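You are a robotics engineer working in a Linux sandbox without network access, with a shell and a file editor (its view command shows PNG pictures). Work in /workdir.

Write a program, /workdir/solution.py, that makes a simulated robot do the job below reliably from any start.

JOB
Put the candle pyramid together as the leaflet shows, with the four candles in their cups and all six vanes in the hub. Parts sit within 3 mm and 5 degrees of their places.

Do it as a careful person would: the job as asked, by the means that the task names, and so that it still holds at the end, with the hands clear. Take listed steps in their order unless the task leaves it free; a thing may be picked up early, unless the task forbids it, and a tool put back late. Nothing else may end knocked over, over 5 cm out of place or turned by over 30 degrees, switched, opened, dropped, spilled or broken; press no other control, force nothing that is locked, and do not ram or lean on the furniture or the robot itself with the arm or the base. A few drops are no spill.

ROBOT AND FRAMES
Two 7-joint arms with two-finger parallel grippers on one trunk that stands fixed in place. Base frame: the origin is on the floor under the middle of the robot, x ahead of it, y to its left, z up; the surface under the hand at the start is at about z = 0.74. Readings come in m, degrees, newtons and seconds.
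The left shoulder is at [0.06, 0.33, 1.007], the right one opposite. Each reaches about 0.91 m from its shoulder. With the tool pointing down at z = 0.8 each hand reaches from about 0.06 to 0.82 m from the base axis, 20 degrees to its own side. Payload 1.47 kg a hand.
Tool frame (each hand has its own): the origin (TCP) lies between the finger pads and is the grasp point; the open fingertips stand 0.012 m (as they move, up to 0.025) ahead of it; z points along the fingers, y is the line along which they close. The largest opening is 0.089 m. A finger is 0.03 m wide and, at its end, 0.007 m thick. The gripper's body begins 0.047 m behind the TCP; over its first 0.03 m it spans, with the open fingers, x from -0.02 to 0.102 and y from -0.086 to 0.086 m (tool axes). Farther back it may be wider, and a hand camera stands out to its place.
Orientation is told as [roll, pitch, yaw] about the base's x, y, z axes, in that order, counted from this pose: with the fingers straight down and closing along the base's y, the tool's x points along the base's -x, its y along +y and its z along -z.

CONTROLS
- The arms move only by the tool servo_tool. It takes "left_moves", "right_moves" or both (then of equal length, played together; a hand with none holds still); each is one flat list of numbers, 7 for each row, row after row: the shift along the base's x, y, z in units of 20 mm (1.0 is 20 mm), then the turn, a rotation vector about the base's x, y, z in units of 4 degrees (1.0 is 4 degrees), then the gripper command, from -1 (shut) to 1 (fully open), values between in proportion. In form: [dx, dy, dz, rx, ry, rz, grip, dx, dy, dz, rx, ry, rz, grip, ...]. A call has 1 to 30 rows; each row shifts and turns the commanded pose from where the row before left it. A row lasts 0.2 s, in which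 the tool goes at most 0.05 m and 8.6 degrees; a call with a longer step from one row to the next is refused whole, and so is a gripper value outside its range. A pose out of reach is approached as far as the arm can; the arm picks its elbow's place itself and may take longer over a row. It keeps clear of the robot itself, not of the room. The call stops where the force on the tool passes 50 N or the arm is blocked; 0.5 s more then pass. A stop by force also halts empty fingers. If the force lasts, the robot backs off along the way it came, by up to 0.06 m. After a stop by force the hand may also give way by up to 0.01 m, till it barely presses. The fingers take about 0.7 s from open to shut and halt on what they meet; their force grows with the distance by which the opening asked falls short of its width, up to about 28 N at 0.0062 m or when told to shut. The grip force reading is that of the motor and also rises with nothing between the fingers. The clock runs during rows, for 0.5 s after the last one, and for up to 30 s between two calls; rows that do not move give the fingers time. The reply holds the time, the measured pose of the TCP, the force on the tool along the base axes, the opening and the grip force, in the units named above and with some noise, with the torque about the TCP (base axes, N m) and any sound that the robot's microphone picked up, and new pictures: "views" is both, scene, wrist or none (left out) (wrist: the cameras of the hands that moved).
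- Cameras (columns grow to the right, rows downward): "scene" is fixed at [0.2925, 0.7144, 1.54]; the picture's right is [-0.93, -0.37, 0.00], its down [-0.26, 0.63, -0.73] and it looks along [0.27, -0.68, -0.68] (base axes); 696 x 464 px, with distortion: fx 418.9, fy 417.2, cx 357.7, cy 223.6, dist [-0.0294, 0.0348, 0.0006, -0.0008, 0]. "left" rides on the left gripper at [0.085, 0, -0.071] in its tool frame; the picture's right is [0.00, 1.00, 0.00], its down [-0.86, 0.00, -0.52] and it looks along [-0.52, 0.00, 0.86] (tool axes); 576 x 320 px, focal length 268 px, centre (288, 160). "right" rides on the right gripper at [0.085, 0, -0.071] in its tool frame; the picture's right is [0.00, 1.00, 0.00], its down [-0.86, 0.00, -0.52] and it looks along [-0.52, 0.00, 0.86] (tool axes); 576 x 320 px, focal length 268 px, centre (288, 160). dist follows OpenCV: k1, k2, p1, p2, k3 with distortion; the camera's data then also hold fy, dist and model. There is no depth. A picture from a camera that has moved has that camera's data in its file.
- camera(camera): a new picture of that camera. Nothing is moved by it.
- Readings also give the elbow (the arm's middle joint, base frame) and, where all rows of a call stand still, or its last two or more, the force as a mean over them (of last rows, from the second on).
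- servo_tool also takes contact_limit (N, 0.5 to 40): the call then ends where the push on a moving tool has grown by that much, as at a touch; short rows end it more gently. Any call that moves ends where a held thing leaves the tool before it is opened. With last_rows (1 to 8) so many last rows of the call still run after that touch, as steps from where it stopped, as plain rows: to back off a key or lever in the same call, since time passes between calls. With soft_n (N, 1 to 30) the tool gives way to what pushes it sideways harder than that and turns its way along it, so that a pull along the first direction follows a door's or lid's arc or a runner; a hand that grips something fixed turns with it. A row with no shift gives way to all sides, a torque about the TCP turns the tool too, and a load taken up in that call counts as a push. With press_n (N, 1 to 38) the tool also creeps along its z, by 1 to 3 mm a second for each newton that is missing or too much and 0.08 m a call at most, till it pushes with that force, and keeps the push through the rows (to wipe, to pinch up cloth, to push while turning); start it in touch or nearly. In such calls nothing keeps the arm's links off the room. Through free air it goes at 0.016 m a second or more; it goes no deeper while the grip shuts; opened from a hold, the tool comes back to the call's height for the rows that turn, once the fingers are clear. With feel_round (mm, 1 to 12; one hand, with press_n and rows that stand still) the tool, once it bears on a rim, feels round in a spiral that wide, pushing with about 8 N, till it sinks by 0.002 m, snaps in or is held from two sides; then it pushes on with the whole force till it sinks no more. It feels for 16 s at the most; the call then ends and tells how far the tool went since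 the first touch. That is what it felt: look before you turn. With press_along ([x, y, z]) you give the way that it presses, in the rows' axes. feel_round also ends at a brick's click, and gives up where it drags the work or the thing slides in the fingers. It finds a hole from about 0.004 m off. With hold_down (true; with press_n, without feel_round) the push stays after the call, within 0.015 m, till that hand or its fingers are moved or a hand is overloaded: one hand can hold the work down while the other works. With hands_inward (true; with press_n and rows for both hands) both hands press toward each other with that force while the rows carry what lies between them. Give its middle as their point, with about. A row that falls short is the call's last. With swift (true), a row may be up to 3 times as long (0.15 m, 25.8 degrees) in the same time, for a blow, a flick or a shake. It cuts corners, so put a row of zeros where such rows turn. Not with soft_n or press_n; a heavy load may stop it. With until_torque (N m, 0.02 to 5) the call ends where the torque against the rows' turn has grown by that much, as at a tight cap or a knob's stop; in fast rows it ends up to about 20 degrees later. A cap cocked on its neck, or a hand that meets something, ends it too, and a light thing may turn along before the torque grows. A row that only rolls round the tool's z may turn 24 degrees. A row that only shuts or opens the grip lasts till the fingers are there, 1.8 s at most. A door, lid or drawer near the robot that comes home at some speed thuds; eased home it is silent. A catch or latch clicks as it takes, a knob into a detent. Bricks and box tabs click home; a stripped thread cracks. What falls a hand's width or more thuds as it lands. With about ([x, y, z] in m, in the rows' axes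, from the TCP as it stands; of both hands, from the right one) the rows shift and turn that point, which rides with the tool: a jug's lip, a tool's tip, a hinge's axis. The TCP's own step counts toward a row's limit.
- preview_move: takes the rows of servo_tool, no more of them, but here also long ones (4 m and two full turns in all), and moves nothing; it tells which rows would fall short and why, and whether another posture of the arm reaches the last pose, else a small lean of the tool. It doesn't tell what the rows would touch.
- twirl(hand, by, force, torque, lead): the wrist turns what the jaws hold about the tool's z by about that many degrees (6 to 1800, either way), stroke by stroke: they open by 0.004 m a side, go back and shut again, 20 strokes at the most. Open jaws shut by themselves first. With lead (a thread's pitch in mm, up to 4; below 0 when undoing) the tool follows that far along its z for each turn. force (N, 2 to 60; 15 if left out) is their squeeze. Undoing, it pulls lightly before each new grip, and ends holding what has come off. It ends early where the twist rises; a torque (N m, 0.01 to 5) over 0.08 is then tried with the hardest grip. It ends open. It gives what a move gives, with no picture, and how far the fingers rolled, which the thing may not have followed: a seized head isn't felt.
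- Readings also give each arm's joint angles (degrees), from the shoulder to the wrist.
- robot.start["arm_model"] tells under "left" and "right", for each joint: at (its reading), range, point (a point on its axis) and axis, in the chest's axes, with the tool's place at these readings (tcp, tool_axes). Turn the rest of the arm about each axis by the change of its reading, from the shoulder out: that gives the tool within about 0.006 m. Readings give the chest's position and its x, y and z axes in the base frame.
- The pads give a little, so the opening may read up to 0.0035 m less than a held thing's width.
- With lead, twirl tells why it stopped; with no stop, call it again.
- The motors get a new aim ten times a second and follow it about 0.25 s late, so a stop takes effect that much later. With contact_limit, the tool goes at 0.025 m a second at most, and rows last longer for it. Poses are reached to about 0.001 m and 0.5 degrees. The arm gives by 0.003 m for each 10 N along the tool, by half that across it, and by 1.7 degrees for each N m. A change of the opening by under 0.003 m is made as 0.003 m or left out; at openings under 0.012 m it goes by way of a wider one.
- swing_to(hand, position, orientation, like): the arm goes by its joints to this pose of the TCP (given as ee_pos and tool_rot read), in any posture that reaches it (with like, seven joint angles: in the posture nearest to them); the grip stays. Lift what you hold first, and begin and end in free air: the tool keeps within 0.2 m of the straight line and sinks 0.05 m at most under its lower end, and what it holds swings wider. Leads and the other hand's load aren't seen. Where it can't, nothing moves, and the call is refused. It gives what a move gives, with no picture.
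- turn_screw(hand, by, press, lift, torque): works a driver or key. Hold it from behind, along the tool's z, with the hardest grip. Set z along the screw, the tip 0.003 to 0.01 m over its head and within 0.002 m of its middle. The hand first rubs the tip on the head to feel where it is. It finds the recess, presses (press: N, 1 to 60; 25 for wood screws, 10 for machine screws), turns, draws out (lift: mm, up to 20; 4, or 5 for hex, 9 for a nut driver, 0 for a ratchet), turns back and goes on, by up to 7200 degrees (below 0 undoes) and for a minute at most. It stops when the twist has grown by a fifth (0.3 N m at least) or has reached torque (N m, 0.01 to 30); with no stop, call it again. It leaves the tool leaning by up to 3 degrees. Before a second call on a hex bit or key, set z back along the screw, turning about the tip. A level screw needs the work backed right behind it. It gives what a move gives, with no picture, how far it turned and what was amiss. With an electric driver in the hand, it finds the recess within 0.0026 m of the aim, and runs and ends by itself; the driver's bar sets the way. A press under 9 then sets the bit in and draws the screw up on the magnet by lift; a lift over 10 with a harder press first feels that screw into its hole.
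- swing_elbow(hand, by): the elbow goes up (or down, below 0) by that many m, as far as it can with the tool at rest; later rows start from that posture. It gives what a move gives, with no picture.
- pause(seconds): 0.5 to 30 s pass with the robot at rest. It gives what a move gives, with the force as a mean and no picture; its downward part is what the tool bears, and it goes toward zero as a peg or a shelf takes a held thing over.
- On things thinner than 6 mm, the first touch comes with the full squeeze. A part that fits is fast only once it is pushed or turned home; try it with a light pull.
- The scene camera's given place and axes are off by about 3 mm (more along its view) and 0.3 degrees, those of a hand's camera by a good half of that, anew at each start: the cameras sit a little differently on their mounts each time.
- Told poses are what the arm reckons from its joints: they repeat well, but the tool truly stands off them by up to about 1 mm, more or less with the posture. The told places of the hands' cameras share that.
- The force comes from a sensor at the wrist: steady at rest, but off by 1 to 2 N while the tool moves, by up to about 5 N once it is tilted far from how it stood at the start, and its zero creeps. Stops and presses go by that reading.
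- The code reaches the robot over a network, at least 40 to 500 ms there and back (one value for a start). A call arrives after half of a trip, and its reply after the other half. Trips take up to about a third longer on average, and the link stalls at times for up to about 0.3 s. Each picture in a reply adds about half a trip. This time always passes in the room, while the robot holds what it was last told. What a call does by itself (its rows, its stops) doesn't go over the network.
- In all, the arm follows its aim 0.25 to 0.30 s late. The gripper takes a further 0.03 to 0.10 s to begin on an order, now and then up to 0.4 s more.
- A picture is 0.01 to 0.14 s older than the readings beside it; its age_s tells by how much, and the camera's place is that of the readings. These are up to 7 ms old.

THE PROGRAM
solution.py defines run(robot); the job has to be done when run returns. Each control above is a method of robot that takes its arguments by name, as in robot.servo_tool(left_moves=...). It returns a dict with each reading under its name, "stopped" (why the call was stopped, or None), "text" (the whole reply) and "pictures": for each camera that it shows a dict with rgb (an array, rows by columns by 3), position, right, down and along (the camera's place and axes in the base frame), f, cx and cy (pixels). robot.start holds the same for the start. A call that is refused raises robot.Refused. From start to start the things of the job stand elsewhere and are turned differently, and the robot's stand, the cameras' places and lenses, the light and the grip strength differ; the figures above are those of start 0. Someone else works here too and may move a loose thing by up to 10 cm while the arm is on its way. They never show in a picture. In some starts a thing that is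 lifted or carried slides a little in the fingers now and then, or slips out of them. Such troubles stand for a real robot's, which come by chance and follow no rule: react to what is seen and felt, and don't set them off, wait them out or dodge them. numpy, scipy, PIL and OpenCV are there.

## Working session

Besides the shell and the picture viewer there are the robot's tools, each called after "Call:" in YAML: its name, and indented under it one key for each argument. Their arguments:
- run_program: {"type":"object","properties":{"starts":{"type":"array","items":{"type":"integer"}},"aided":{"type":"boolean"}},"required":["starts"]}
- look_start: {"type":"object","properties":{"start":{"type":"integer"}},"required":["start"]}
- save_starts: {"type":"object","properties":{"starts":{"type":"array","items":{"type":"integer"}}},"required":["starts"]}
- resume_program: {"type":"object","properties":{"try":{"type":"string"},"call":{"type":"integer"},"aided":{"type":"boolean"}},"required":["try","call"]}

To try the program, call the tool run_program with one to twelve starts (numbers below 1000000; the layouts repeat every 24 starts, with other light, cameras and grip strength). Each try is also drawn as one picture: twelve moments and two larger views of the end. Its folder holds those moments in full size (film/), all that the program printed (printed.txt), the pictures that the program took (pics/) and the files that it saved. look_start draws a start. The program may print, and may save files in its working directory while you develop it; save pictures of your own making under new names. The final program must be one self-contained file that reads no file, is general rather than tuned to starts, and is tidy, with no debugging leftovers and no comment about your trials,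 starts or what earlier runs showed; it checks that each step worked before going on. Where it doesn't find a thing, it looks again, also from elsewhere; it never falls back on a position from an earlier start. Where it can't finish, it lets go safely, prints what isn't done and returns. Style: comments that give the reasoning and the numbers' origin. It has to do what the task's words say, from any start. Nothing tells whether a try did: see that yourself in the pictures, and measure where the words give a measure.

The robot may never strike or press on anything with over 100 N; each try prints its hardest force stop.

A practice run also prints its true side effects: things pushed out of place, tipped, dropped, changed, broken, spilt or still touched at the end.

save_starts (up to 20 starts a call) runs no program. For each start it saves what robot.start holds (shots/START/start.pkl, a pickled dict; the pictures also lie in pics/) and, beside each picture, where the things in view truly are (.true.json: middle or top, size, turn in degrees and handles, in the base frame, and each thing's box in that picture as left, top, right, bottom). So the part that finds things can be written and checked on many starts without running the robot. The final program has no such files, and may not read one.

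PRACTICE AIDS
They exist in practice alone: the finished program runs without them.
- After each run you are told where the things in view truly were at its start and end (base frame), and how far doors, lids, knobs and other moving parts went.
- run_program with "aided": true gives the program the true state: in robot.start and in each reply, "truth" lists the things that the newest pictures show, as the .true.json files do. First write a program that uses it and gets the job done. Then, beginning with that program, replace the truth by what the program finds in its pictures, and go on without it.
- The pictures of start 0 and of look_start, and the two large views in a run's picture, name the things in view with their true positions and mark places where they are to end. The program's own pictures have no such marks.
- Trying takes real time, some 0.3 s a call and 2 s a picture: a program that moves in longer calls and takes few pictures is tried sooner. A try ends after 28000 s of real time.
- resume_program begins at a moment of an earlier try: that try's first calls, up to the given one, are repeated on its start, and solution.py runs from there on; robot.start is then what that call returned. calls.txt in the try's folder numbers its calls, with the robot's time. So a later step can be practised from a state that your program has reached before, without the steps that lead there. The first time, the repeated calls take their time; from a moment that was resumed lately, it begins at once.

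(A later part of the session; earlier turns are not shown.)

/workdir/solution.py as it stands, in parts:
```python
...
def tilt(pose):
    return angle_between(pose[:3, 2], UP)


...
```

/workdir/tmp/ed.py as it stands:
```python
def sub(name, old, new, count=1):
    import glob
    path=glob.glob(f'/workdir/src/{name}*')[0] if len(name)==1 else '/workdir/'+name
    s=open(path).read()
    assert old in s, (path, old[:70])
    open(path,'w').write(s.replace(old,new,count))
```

Call:
run_program:
  starts: [8016,8017,8040,8042,7004,8019]
  aided: true

```text
start 8016: the program ran to its end; ended at 435 s after 258 calls; force stops 0; side effects: none; picture: runs/066_start8016/film.png
truly, at the start (base frame, m): pyramid base middle [0.532, -0.1, 0.764], turned -97.0 degrees; turntable middle [0.677, -0.291, 0.854], turned -89.0 degrees; wooden fir tree middle [0.518, -0.291, 0.777], turned 148.0 degrees; pillar middle [0.725, -0.403, 0.825], turned -65.0 degrees; pillar middle [0.746, -0.448, 0.825], turned -65.0 degrees; bridge bar middle [0.418, 0.136, 0.747], turned 54.0 degrees; candle middle [0.517, -0.398, 0.781], turned -89.0 degrees; candle middle [0.563, -0.398, 0.781], turned -89.0 degrees; candle middle [0.518, -0.444, 0.781], turned -89.0 degrees; candle middle [0.564, -0.444, 0.781], turned -89.0 degrees; vane hub middle [0.567, 0.102, 0.765], turned -98.0 degrees; vane middle [0.676, 0.446, 0.753], turned -10.0 degrees; vane middle [0.561, 0.2, 0.753], turned -171.0 degrees; vane middle [0.723, 0.221, 0.763], turned 0.0 degrees; vane middle [0.723, 0.169, 0.763], turned 0.0 degrees; vane middle [0.488, 0.361, 0.753], turned -148.0 degrees
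truly, at the end (base frame, m): pyramid base middle [0.532, -0.1, 0.764], turned -97.0 degrees; turntable middle [0.532, -0.1, 0.872], turned -65.0 degrees; wooden fir tree middle [0.533, -0.1, 0.855], turned 46.0 degrees; pillar middle [0.543, -0.022, 0.844], turned -52.0 degrees; pillar middle [0.523, -0.177, 0.844], turned -37.0 degrees; bridge bar middle [0.532, -0.099, 0.914], turned 83.0 degrees; candle middle [0.517, -0.398, 0.781], turned -89.0 degrees; candle middle [0.563, -0.398, 0.781], turned -89.0 degrees; candle middle [0.518, -0.444, 0.781], turned -89.0 degrees; candle middle [0.564, -0.444, 0.781], turned -89.0 degrees; vane hub middle [0.567, 0.102, 0.765], turned -98.0 degrees; vane middle [0.676, 0.446, 0.753], turned -10.0 degrees; vane middle [0.561, 0.2, 0.753], turned -171.0 degrees; vane middle [0.723, 0.221, 0.763], turned 0.0 degrees; vane middle [0.723, 0.169, 0.763], turned 0.0 degrees; vane middle [0.488, 0.361, 0.753], turned -148.0 degrees
Not done; still to be put in: 4 x candle, 1 x hub, 6 x vane.

start 8017: the program ran to its end; ended at 396 s after 280 calls; force stops 0; side effects: none; picture: runs/066_start8017/film.png
truly, at the start (base frame, m): pyramid base middle [0.547, -0.118, 0.764], turned -88.0 degrees; turntable middle [0.82, -0.184, 0.848], turned 140.0 degrees; wooden fir tree middle [0.315, -0.231, 0.777], turned -101.0 degrees; pillar middle [0.731, -0.456, 0.825], turned -87.0 degrees; pillar middle [0.733, -0.506, 0.825], turned -87.0 degrees; bridge bar middle [0.354, 0.234, 0.747], turned -50.0 degrees; candle middle [0.497, -0.4, 0.781], turned -97.0 degrees; candle middle [0.542, -0.405, 0.781], turned -97.0 degrees; candle middle [0.491, -0.446, 0.781], turned -97.0 degrees; candle middle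 [0.537, -0.451, 0.781], turned -97.0 degrees; vane hub middle [0.587, 0.126, 0.765], turned -96.0 degrees; vane middle [0.723, 0.325, 0.763], turned 0.0 degrees; vane middle [0.518, 0.234, 0.753], turned -6.0 degrees; vane middle [0.723, 0.221, 0.763], turned 0.0 degrees; vane middle [0.415, 0.059, 0.754], turned -158.0 degrees; vane middle [0.723, 0.117, 0.763], turned 0.0 degrees
truly, at the end (base frame, m): pyramid base middle [0.547, -0.118, 0.764], turned -88.0 degrees; turntable middle [0.547, -0.118, 0.872], turned 159.0 degrees; wooden fir tree middle [0.547, -0.119, 0.855], turned 40.0 degrees; pillar middle [0.55, -0.196, 0.844], turned 48.0 degrees; pillar middle [0.544, -0.04, 0.844], turned -133.0 degrees; bridge bar middle [0.547, -0.118, 0.914], turned -88.0 degrees; candle middle [0.497, -0.4, 0.781], turned -97.0 degrees; candle middle [0.542, -0.405, 0.781], turned -97.0 degrees; candle middle [0.491, -0.446, 0.781], turned -97.0 degrees; candle middle [0.537, -0.451, 0.781], turned -97.0 degrees; vane hub middle [0.587, 0.126, 0.765], turned -96.0 degrees; vane middle [0.723, 0.325, 0.763], turned 0.0 degrees; vane middle [0.518, 0.234, 0.753], turned -6.0 degrees; vane middle [0.723, 0.221, 0.763], turned 0.0 degrees; vane middle [0.415, 0.059, 0.754], turned -158.0 degrees; vane middle [0.723, 0.117, 0.763], turned 0.0 degrees
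Not done; still to be put in: 4 x candle, 1 x hub, 6 x vane.

start 8040: the program ran to its end; ended at 525 s after 327 calls; force stops 0; side effects: none; picture: runs/066_start8040/film.png
truly, at the start (base frame, m): pyramid base middle [0.532, -0.1, 0.764], turned -97.0 degrees; turntable middle [0.677, -0.291, 0.854], turned -89.0 degrees; wooden fir tree middle [0.518, -0.291, 0.777], turned 148.0 degrees; pillar middle [0.725, -0.403, 0.825], turned -65.0 degrees; pillar middle [0.746, -0.448, 0.825], turned -65.0 degrees; bridge bar middle [0.418, 0.136, 0.747], turned 54.0 degrees; candle middle [0.517, -0.399, 0.781], turned -89.0 degrees; candle middle [0.563, -0.398, 0.781], turned -89.0 degrees; candle middle [0.518, -0.445, 0.781], turned -89.0 degrees; candle middle [0.564, -0.444, 0.781], turned -89.0 degrees; vane hub middle [0.567, 0.102, 0.765], turned -98.0 degrees; vane middle [0.676, 0.446, 0.753], turned -10.0 degrees; vane middle [0.561, 0.2, 0.753], turned -171.0 degrees; vane middle [0.723, 0.221, 0.763], turned 0.0 degrees; vane middle [0.723, 0.169, 0.763], turned 0.0 degrees; vane middle [0.488, 0.361, 0.753], turned -148.0 degrees
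truly, at the end (base frame, m): pyramid base middle [0.532, -0.1, 0.764], turned -97.0 degrees; turntable middle [0.532, -0.1, 0.872], turned -68.0 degrees; wooden fir tree middle [0.532, -0.1, 0.855], turned 37.0 degrees; pillar middle [0.542, -0.023, 0.844], turned -52.0 degrees; pillar middle [0.522, -0.177, 0.844], turned -36.0 degrees; bridge bar middle [0.533, -0.1, 0.914], turned 83.0 degrees; candle middle [0.517, -0.399, 0.781], turned -89.0 degrees; candle middle [0.563, -0.398, 0.781], turned -89.0 degrees; candle middle [0.518, -0.445, 0.781], turned -89.0 degrees; candle middle [0.564, -0.444, 0.781], turned -89.0 degrees; vane hub middle [0.567, 0.102, 0.765], turned -98.0 degrees; vane middle [0.676, 0.446, 0.753], turned -10.0 degrees; vane middle [0.561, 0.2, 0.753], turned -171.0 degrees; vane middle [0.723, 0.221, 0.763], turned 0.0 degrees; vane middle [0.723, 0.169, 0.763], turned 0.0 degrees; vane middle [0.488, 0.361, 0.753], turned -148.0 degrees
Setback: the bar has slipped out of the left hand.
Not done; still to be put in: 4 x candle, 1 x hub, 6 x vane.

start 8042: the program ran to its end; ended at 436 s after 251 calls; force stops 0; side effects: none; picture: runs/066_start8042/film.png
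truly, at the start (base frame, m): pyramid base middle [0.579, -0.061, 0.764], turned -83.0 degrees; turntable middle [0.829, -0.186, 0.848], turned 117.0 degrees; wooden fir tree middle [0.814, -0.367, 0.777], turned -143.0 degrees; pillar middle [0.678, -0.394, 0.825], turned -77.0 degrees; pillar middle [0.69, -0.443, 0.825], turned -77.0 degrees; bridge bar middle [0.423, 0.233, 0.747], turned -1.0 degrees; candle middle [0.438, -0.3, 0.781], turned -123.0 degrees; candle middle [0.477, -0.325, 0.781], turned -123.0 degrees; candle middle [0.413, -0.338, 0.781], turned -123.0 degrees; candle middle [0.451, -0.363, 0.781], turned -123.0 degrees; vane hub middle [0.496, 0.142, 0.765], turned -93.0 degrees; vane middle [0.838, 0.486, 0.753], turned 2.0 degrees; vane middle [0.709, 0.346, 0.763], turned 0.0 degrees; vane middle [0.709, 0.294, 0.763], turned 0.0 degrees; vane middle [0.709, 0.242, 0.763], turned 0.0 degrees; vane middle [0.394, 0.323, 0.753], turned 130.0 degrees
truly, at the end (base frame, m): pyramid base middle [0.579, -0.061, 0.764], turned -83.0 degrees; turntable middle [0.579, -0.061, 0.872], turned 146.0 degrees; wooden fir tree middle [0.579, -0.061, 0.855], turned -16.0 degrees; pillar middle [0.589, -0.138, 0.844], turned 82.0 degrees; pillar middle [0.57, 0.017, 0.844], turned -38.0 degrees; bridge bar middle [0.58, -0.061, 0.914], turned 97.0 degrees; candle middle [0.438, -0.3, 0.781], turned -123.0 degrees; candle middle [0.477, -0.325, 0.781], turned -123.0 degrees; candle middle [0.413, -0.338, 0.781], turned -123.0 degrees; candle middle [0.451, -0.363, 0.781], turned -123.0 degrees; vane hub middle [0.496, 0.142, 0.765], turned -93.0 degrees; vane middle [0.838, 0.486, 0.753], turned 2.0 degrees; vane middle [0.709, 0.346, 0.763],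 turned 0.0 degrees; vane middle [0.709, 0.294, 0.763], turned 0.0 degrees; vane middle [0.709, 0.242, 0.763], turned 0.0 degrees; vane middle [0.394, 0.323, 0.753], turned 130.0 degrees
Not done; still to be put in: 4 x candle, 1 x hub, 6 x vane.

start 7004: the program ran to its end; ended at 522 s after 325 calls; force stops 0; side effects: none; picture: runs/066_start7004/film.png
truly, at the start (base frame, m): pyramid base middle [0.594, -0.01, 0.764], turned -92.0 degrees; turntable middle [0.699, -0.223, 0.854], turned -90.0 degrees; wooden fir tree middle [0.491, -0.171, 0.777], turned -179.0 degrees; pillar middle [0.772, -0.336, 0.825], turned -103.0 degrees; pillar middle [0.761, -0.385, 0.825], turned -103.0 degrees; bridge bar middle [0.363, -0.026, 0.747], turned 114.0 degrees; candle middle [0.522, -0.302, 0.781], turned -119.0 degrees; candle middle [0.562, -0.325, 0.781], turned -119.0 degrees; candle middle [0.5, -0.343, 0.781], turned -119.0 degrees; candle middle [0.54, -0.365, 0.781], turned -119.0 degrees; vane hub middle [0.58, 0.175, 0.765], turned 173.0 degrees; vane middle [0.723, 0.425, 0.763], turned 0.0 degrees; vane middle [0.57, 0.372, 0.753], turned -65.0 degrees; vane middle [0.723, 0.321, 0.763], turned 0.0 degrees; vane middle [0.64, 0.54, 0.753], turned 4.0 degrees; vane middle [0.416, 0.302, 0.753], turned 33.0 degrees
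truly, at the end (base frame, m): pyramid base middle [0.594, -0.01, 0.764], turned -92.0 degrees; turntable middle [0.594, -0.01, 0.872], turned -78.0 degrees; wooden fir tree middle [0.595, -0.009, 0.855], turned 94.0 degrees; pillar middle [0.597, 0.068, 0.844], turned -77.0 degrees; pillar middle [0.591, -0.088, 0.844], turned -77.0 degrees; bridge bar middle [0.594, -0.009, 0.914], turned -92.0 degrees; candle middle [0.522, -0.302, 0.781], turned -119.0 degrees; candle middle [0.562, -0.325, 0.781], turned -119.0 degrees; candle middle [0.5, -0.343, 0.781], turned -119.0 degrees; candle middle [0.54, -0.365, 0.781], turned -119.0 degrees; vane hub middle [0.558, 0.247, 0.765], turned 175.0 degrees; vane middle [0.723, 0.425, 0.763], turned 0.0 degrees; vane middle [0.57, 0.372, 0.753], turned -65.0 degrees; vane middle [0.723, 0.321, 0.763], turned 0.0 degrees; vane middle [0.64, 0.54, 0.753], turned 4.0 degrees; vane middle [0.416, 0.302, 0.753], turned 33.0 degrees
Setback: the vane has rolled over where it was laid down.
Not done; still to be put in: 4 x candle, 1 x hub, 6 x vane.

start 8019: the program ran to its end; ended at 396 s after 246 calls; force stops 0; side effects: none; picture: runs/066_start8019/film.png
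truly, at the start (base frame, m): pyramid base middle [0.448, -0.117, 0.764], turned 41.0 degrees; turntable middle [0.84, -0.173, 0.848], turned -115.0 degrees; wooden fir tree middle [0.482, -0.476, 0.777], turned 76.0 degrees; pillar middle [0.695, -0.382, 0.825], turned -111.0 degrees; pillar middle [0.677, -0.429, 0.825], turned -111.0 degrees; bridge bar middle [0.46, 0.18, 0.747], turned -75.0 degrees; candle middle [0.54, -0.34, 0.781], turned -100.0 degrees; candle middle [0.585, -0.347, 0.781], turned -100.0 degrees; candle middle [0.532, -0.385, 0.781], turned -100.0 degrees; candle middle [0.577, -0.393, 0.781], turned -100.0 degrees; vane hub middle [0.571, 0.207, 0.765], turned -74.0 degrees; vane middle [0.669, 0.409, 0.753], turned 22.0 degrees; vane middle [0.718, 0.317, 0.763], turned -2.0 degrees; vane middle [0.717, 0.265, 0.763], turned -2.0 degrees; vane middle [0.715, 0.213, 0.763], turned -2.0 degrees; vane middle [0.437, 0.344, 0.753], turned 180.0 degrees
truly, at the end (base frame, m): pyramid base middle [0.448, -0.117, 0.764], turned 41.0 degrees; turntable middle [0.448, -0.117, 0.872], turned -80.0 degrees; wooden fir tree middle [0.448, -0.116, 0.855], turned -119.0 degrees; pillar middle [0.507, -0.066, 0.844], turned 11.0 degrees; pillar middle [0.389, -0.169, 0.844], turned -94.0 degrees; bridge bar middle [0.448, -0.118, 0.914], turned -139.0 degrees; candle middle [0.54, -0.34, 0.781], turned -100.0 degrees; candle middle [0.585, -0.347, 0.781], turned -100.0 degrees; candle middle [0.532, -0.385, 0.781], turned -100.0 degrees; candle middle [0.577, -0.393, 0.781], turned -100.0 degrees; vane hub middle [0.571, 0.207, 0.765], turned -74.0 degrees; vane middle [0.669, 0.409, 0.753], turned 22.0 degrees; vane middle [0.718, 0.317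, 0.763], turned -2.0 degrees; vane middle [0.717, 0.265, 0.763], turned -2.0 degrees; vane middle [0.715, 0.213, 0.763], turned -2.0 degrees; vane middle [0.437, 0.344, 0.753], turned 180.0 degrees
Not done; still to be put in: 4 x candle, 1 x hub, 6 x vane.
```

```bash
cd /workdir && grep -h "OTHER SEAT\|ROCKS\|SEATED pillar\|upright\|VIEWPOINTS none" runs/066_*/log.txt | cut -c1-100; grep -B14 "ROCKS" runs/066_start8019/log.txt | grep "rows\|ROCKS" | cut -c1-130; grep -h "hub" runs/066_start7004/log.txt | grep -v try | head
```

```text
   upright [0.3, -0.2, -0.3, 0.2, -0.2, 0.1] F [-0.3 -0.3  0. ]
   upright [0.2, -0.4, -0.2, -0.1, 0.2, 0.0] F [-0.2 -0.4  0.1]
   upright [0.3, -0.2, -0.3, 0.2, -0.2, 0.1] F [-0.2 -0.5  0.1]
   upright [0.1, -0.1, -0.3, -0.4, -0.1, 0.0] F [ 0.3 -0.3  0. ]
   upright [-0.1, 0.0, -0.5, 0.0, 0.3, 0.1] F [-0.1 -0.6 -0.1]
   ROCKS 1.000 [287. 247.]
   SEATED pillar [-0.1, -0.1, -1.1, 0.1, 0.0, 0.0] 0.7062596
   upright [-0.1, 0.4, -1.1, 0.0, 0.1, -0.5] F [ 0.2 -0.1  0.4]
   ROCKS 1.000 [287. 248.]
   SEATED pillar [0.1, 0.2, -0.6, -0.1, 0.0, 0.0] 0.7569963
   VIEWPOINTS none [141, 3, 1, 1, 1, 1, 0] [514.8, -296.8, 850.7, -72.1, 118.7, 30.1] 0.0315
   OTHER SEAT 1
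   ROCKS 0.999 [286. 243.]
   SEATED pillar [0.0, 0.2, -0.8, 0.1, -0.2, 0.0] 0.70755005
   ROCKS 0.999 [287. 249.]
   SEATED pillar [0.1, 0.0, -0.8, 0.0, 0.0, 0.0] 0.7321541
   upright [-0.5, 0.1, 0.5, 0.0, 0.3, 0.0] F [0.6 0.2 0.2]
   upright [-0.1, 0.1, -0.1, -0.1, -0.4, 0.0] F [0.6 0.2 0. ]
   upright [0.6, 0.0, -0.1, 0.0, -0.4, 0.0] F [-0.7  0.  -0.2]
   upright [0.1, 0.0, 0.3, -0.2, 0.6, 0.1] F [-0.4  0.2  0.2]
   upright [0.5, 0.0, -0.2, 0.1, -0.2, 0.1] F [-0.2  0.  -0.3]
   ROCKS 1.000 [288. 244.]
   SEATED pillar [0.1, 0.2, -1.1, 0.1, 0.2, 0.0] 0.7026665
   upright [0.2, 0.2, -0.9, 0.2, -0.3, 0.0] F [0.  0.4 0.2]
   upright [0.2, 0.1, -0.9, -0.2, 0.0, -0.1] F [-0.5  0.   0.2]
   upright [0.1, 0.0, -0.9, -0.2, 0.2, -0.1] F [0.  0.2 0. ]
   upright [0.2, 0.3, -0.9, 0.3, 0.0, -0.1] F [-0.3  0.1 -0.2]
   upright [0.1, 0.2, -0.9, 0.0, 0.2, 0.0] F [-0.3  0.   0. ]
   ROCKS 1.000 [287. 245.]
   SEATED pillar [-0.1, 0.2, -1.0, 0.1, 0.0, 0.0] 0.7111143
   VIEWPOINTS none [123, 4, 1, 1, 1, 0] [383.6, 197.2, 817.0, -156.1, 73.9, 19.9] 0.0242
   OTHER SEAT 1
   upright [0.2, 0.3, 0.3, 0.2, -0.2, -0.1] F [ 0.6  0.7 -0.1]
   upright [0.1, 0.3, 0.3, 0.0, 0.0, -0.1] F [ 1.2 -0.5 -0.1]
   ROCKS 0.999 [288. 262.]
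   SEATED pillar [0.0, 0.2, -1.0, 0.1, -0.4, 0.0] 0.60875535
   upright [-0.2, 0.0, -0.1, 0.1, 0.1, 0.0] F [ 0.  -0.2 -0.3]
   ROCKS 0.998 [289. 258.]
   SEATED pillar [-0.2, 0.0, -0.7, 0.0, 0.0, 0.0] 0.6998698
   upright [0.5, 0.3, -1.1, 0.1, -0.2, 0.1] F [0.1 1.  0.7]
   upright [0.3, 0.1, -1.1, 0.0, 0.2, 0.2] F [-0.3  1.2  0.6]
   upright [0.3, 0.3, -1.0, 0.0, 0.2, 0.1] F [0.1 0.9 0.4]
   upright [0.2, -0.2, -0.9, -0.2, -0.2, 0.2] F [0.9 0.8 0.1]
   upright [0.1, -0.1, -0.9, -0.2, -0.2, 0.1] F [0.7 0.9 0.6]
   ROCKS 0.999 [286. 247.]
   SEATED pillar [0.1, 0.1, -0.7, 0.0, -0.2, 0.0] 0.7352131
   upright [0.1, -0.2, -0.2, 0.1, 0.1, 0.3] F [0.5 1.4 0.4]
   ROCKS 1.000 [289. 250.]
   SEATED pillar [0.1, -0.2, -0.7, 0.0, 0.1, 0.0] 0.70391345
   ROCKS 1.000 [285. 255.]
   SEATED pillar [0.2, -0.1, -1.1, 0.1, 0.2, 0.0] 0.80327
   upright [0.1, 0.2, -1.0, -0.2, 0.0, -0.1] F [-0.5  0.1 -0.2]
   ROCKS 1.000 [287. 255.]
   SEATED pillar [0.1, 0.2, -0.5, 0.1, -0.2, 0.0] 0.7853748
         rows right 2 err [0.3, -0.4, 0.2, -0.1, -0.1, 0.0] F [0.8 0.  0.3] w 17.9   t 257.4
         rows right 2 err [-0.2, 0.0, -0.6, 0.0, 0.0, 0.0] F [ 0.6 -0.1  0. ] w 17.9   t 258.5
         rows right 2 err [0.0, -0.2, -0.4, -0.1, 0.0, 0.0] F [ 0.  -0.4  2.5] w 17.9   t 259.5
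         rows right 3 err [0.3, 0.3, 1.3, 0.4, 0.4, -0.1] F [0. 0. 0.] w 18.9   t 261.2
         rows right 3 err [0.0, 0.0, 0.0, 0.0, 0.0, 0.0] F [0.1 0.2 0.2] w 21.6   t 262.4
         rows right 3 err [0.0, 0.0, 0.0, 0.0, 0.0, 0.0] F [ 0.1  0.1 -0.1] w 35.5   t 263.9
   ROCKS 0.999 [288. 262.]
         rows right 2 err [0.1, 0.0, 0.2, 0.0, 0.0, 0.0] F [-0.2  0.   0.5] w 17.6   t 325.0
         rows right 2 err [-0.2, 0.0, -0.6, 0.0, 0.0, 0.0] F [-0.2 -0.1  0.2] w 17.6   t 326.1
         rows right 2 err [-0.2, -0.1, -0.6, 0.0, 0.0, 0.0] F [-0.8 -0.1  2.5] w 17.6   t 327.1
         rows right 3 err [0.3, 0.1, 1.5, 0.0, -0.1, 0.1] F [-0.2  0.2 -0.1] w 18.4   t 328.8
         rows right 3 err [-0.3, 0.0, -1.1, 0.0, 0.0, 0.0] F [-0.1 -0.2 -0.2] w 21.6   t 330.0
         rows right 3 err [0.2, -0.1, 1.1, 0.0, 0.0, 0.0] F [ 0.   0.1 -0.1] w 35.5   t 331.5
   ROCKS 0.998 [289. 258.]
   found hub 1.76 edges 0.92 [0.58  0.175 0.765]
       hub       sup 0.93 n1493 fill 0.93 d [0.0, 0.6, -2.1, 0.2, -0.1, 0.0] T [0.4, 0.8, -2.0] tilt 0.2/0.0
```

```bash
cd /workdir && python3 - <<'E'
import sys; sys.path.insert(0,'tmp')
from ed import sub
sub('h','if tilt(stance) < 0.2:','if tilt(stance) < 0.3:')
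sub('h','least = 0.55 if','least = 0.5 if')
E
python3 build.py --final && grep -n "dbg\|#D\|checkpoint\|truth\| open(\|imwrite\|pickle\|_left\b" solution.py; python3 -m pyflakes solution.py 2>/dev/null; python3 -c "import solution"; awk 'length>130' solution.py | wc -l; wc -l solution.py; sed -n 1,45p solution.py; cp solution.py tmp/final_067.py; rm -rf tmp/src_067; cp -r src tmp/src_067
```

```text
0
2562 solution.py
"""Put the candle pyramid together in the leaflet's order: onto the base go the turntable,
the tree, two pillars, the bar, four candles, the hub and six vanes.

Each part is known by its shape and colours. The hand cameras survey the mat, and the shapes are
fitted to the pictures. For each step a hand, a grip and a free way are planned; a part that lies
badly is handed over, or first laid down somewhere handier. The holes leave under a millimetre of
play, so the other hand watches from the side while a part is lined up, felt into its seat and let
go. After any setback the mat is surveyed anew, and the work goes on from what is there.
"""
import contextlib
import functools
import itertools
from dataclasses import dataclass, replace
from typing import Callable, Sequence

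import cv2
import numpy as np
from scipy import ndimage
from scipy.spatial import ConvexHull, KDTree
from scipy.spatial.distance import cdist
from scipy.spatial.transform import Rotation, Slerp

MM = 0.001
UP = np.array([0.0, 0.0, 1.0])
TABLE = 0.74  # height of the work mat, from the task


# ---------------------------------------------------------------------------
# Poses are 4 x 4 matrices in metres; angles are in degrees unless said otherwise.
# ---------------------------------------------------------------------------

def frame(position=(0, 0, 0), axes=None):
    pose = np.eye(4)
    pose[:3, 3] = position
    if axes is not None:
        pose[:3, :3] = axes
    return pose


def shift(x=0.0, y=0.0, z=0.0):
    return frame((x, y, z))


def turn(axis, degrees):
    i, j = {"x": (1, 2), "y": (2, 0), "z": (0, 1)}[axis]
```

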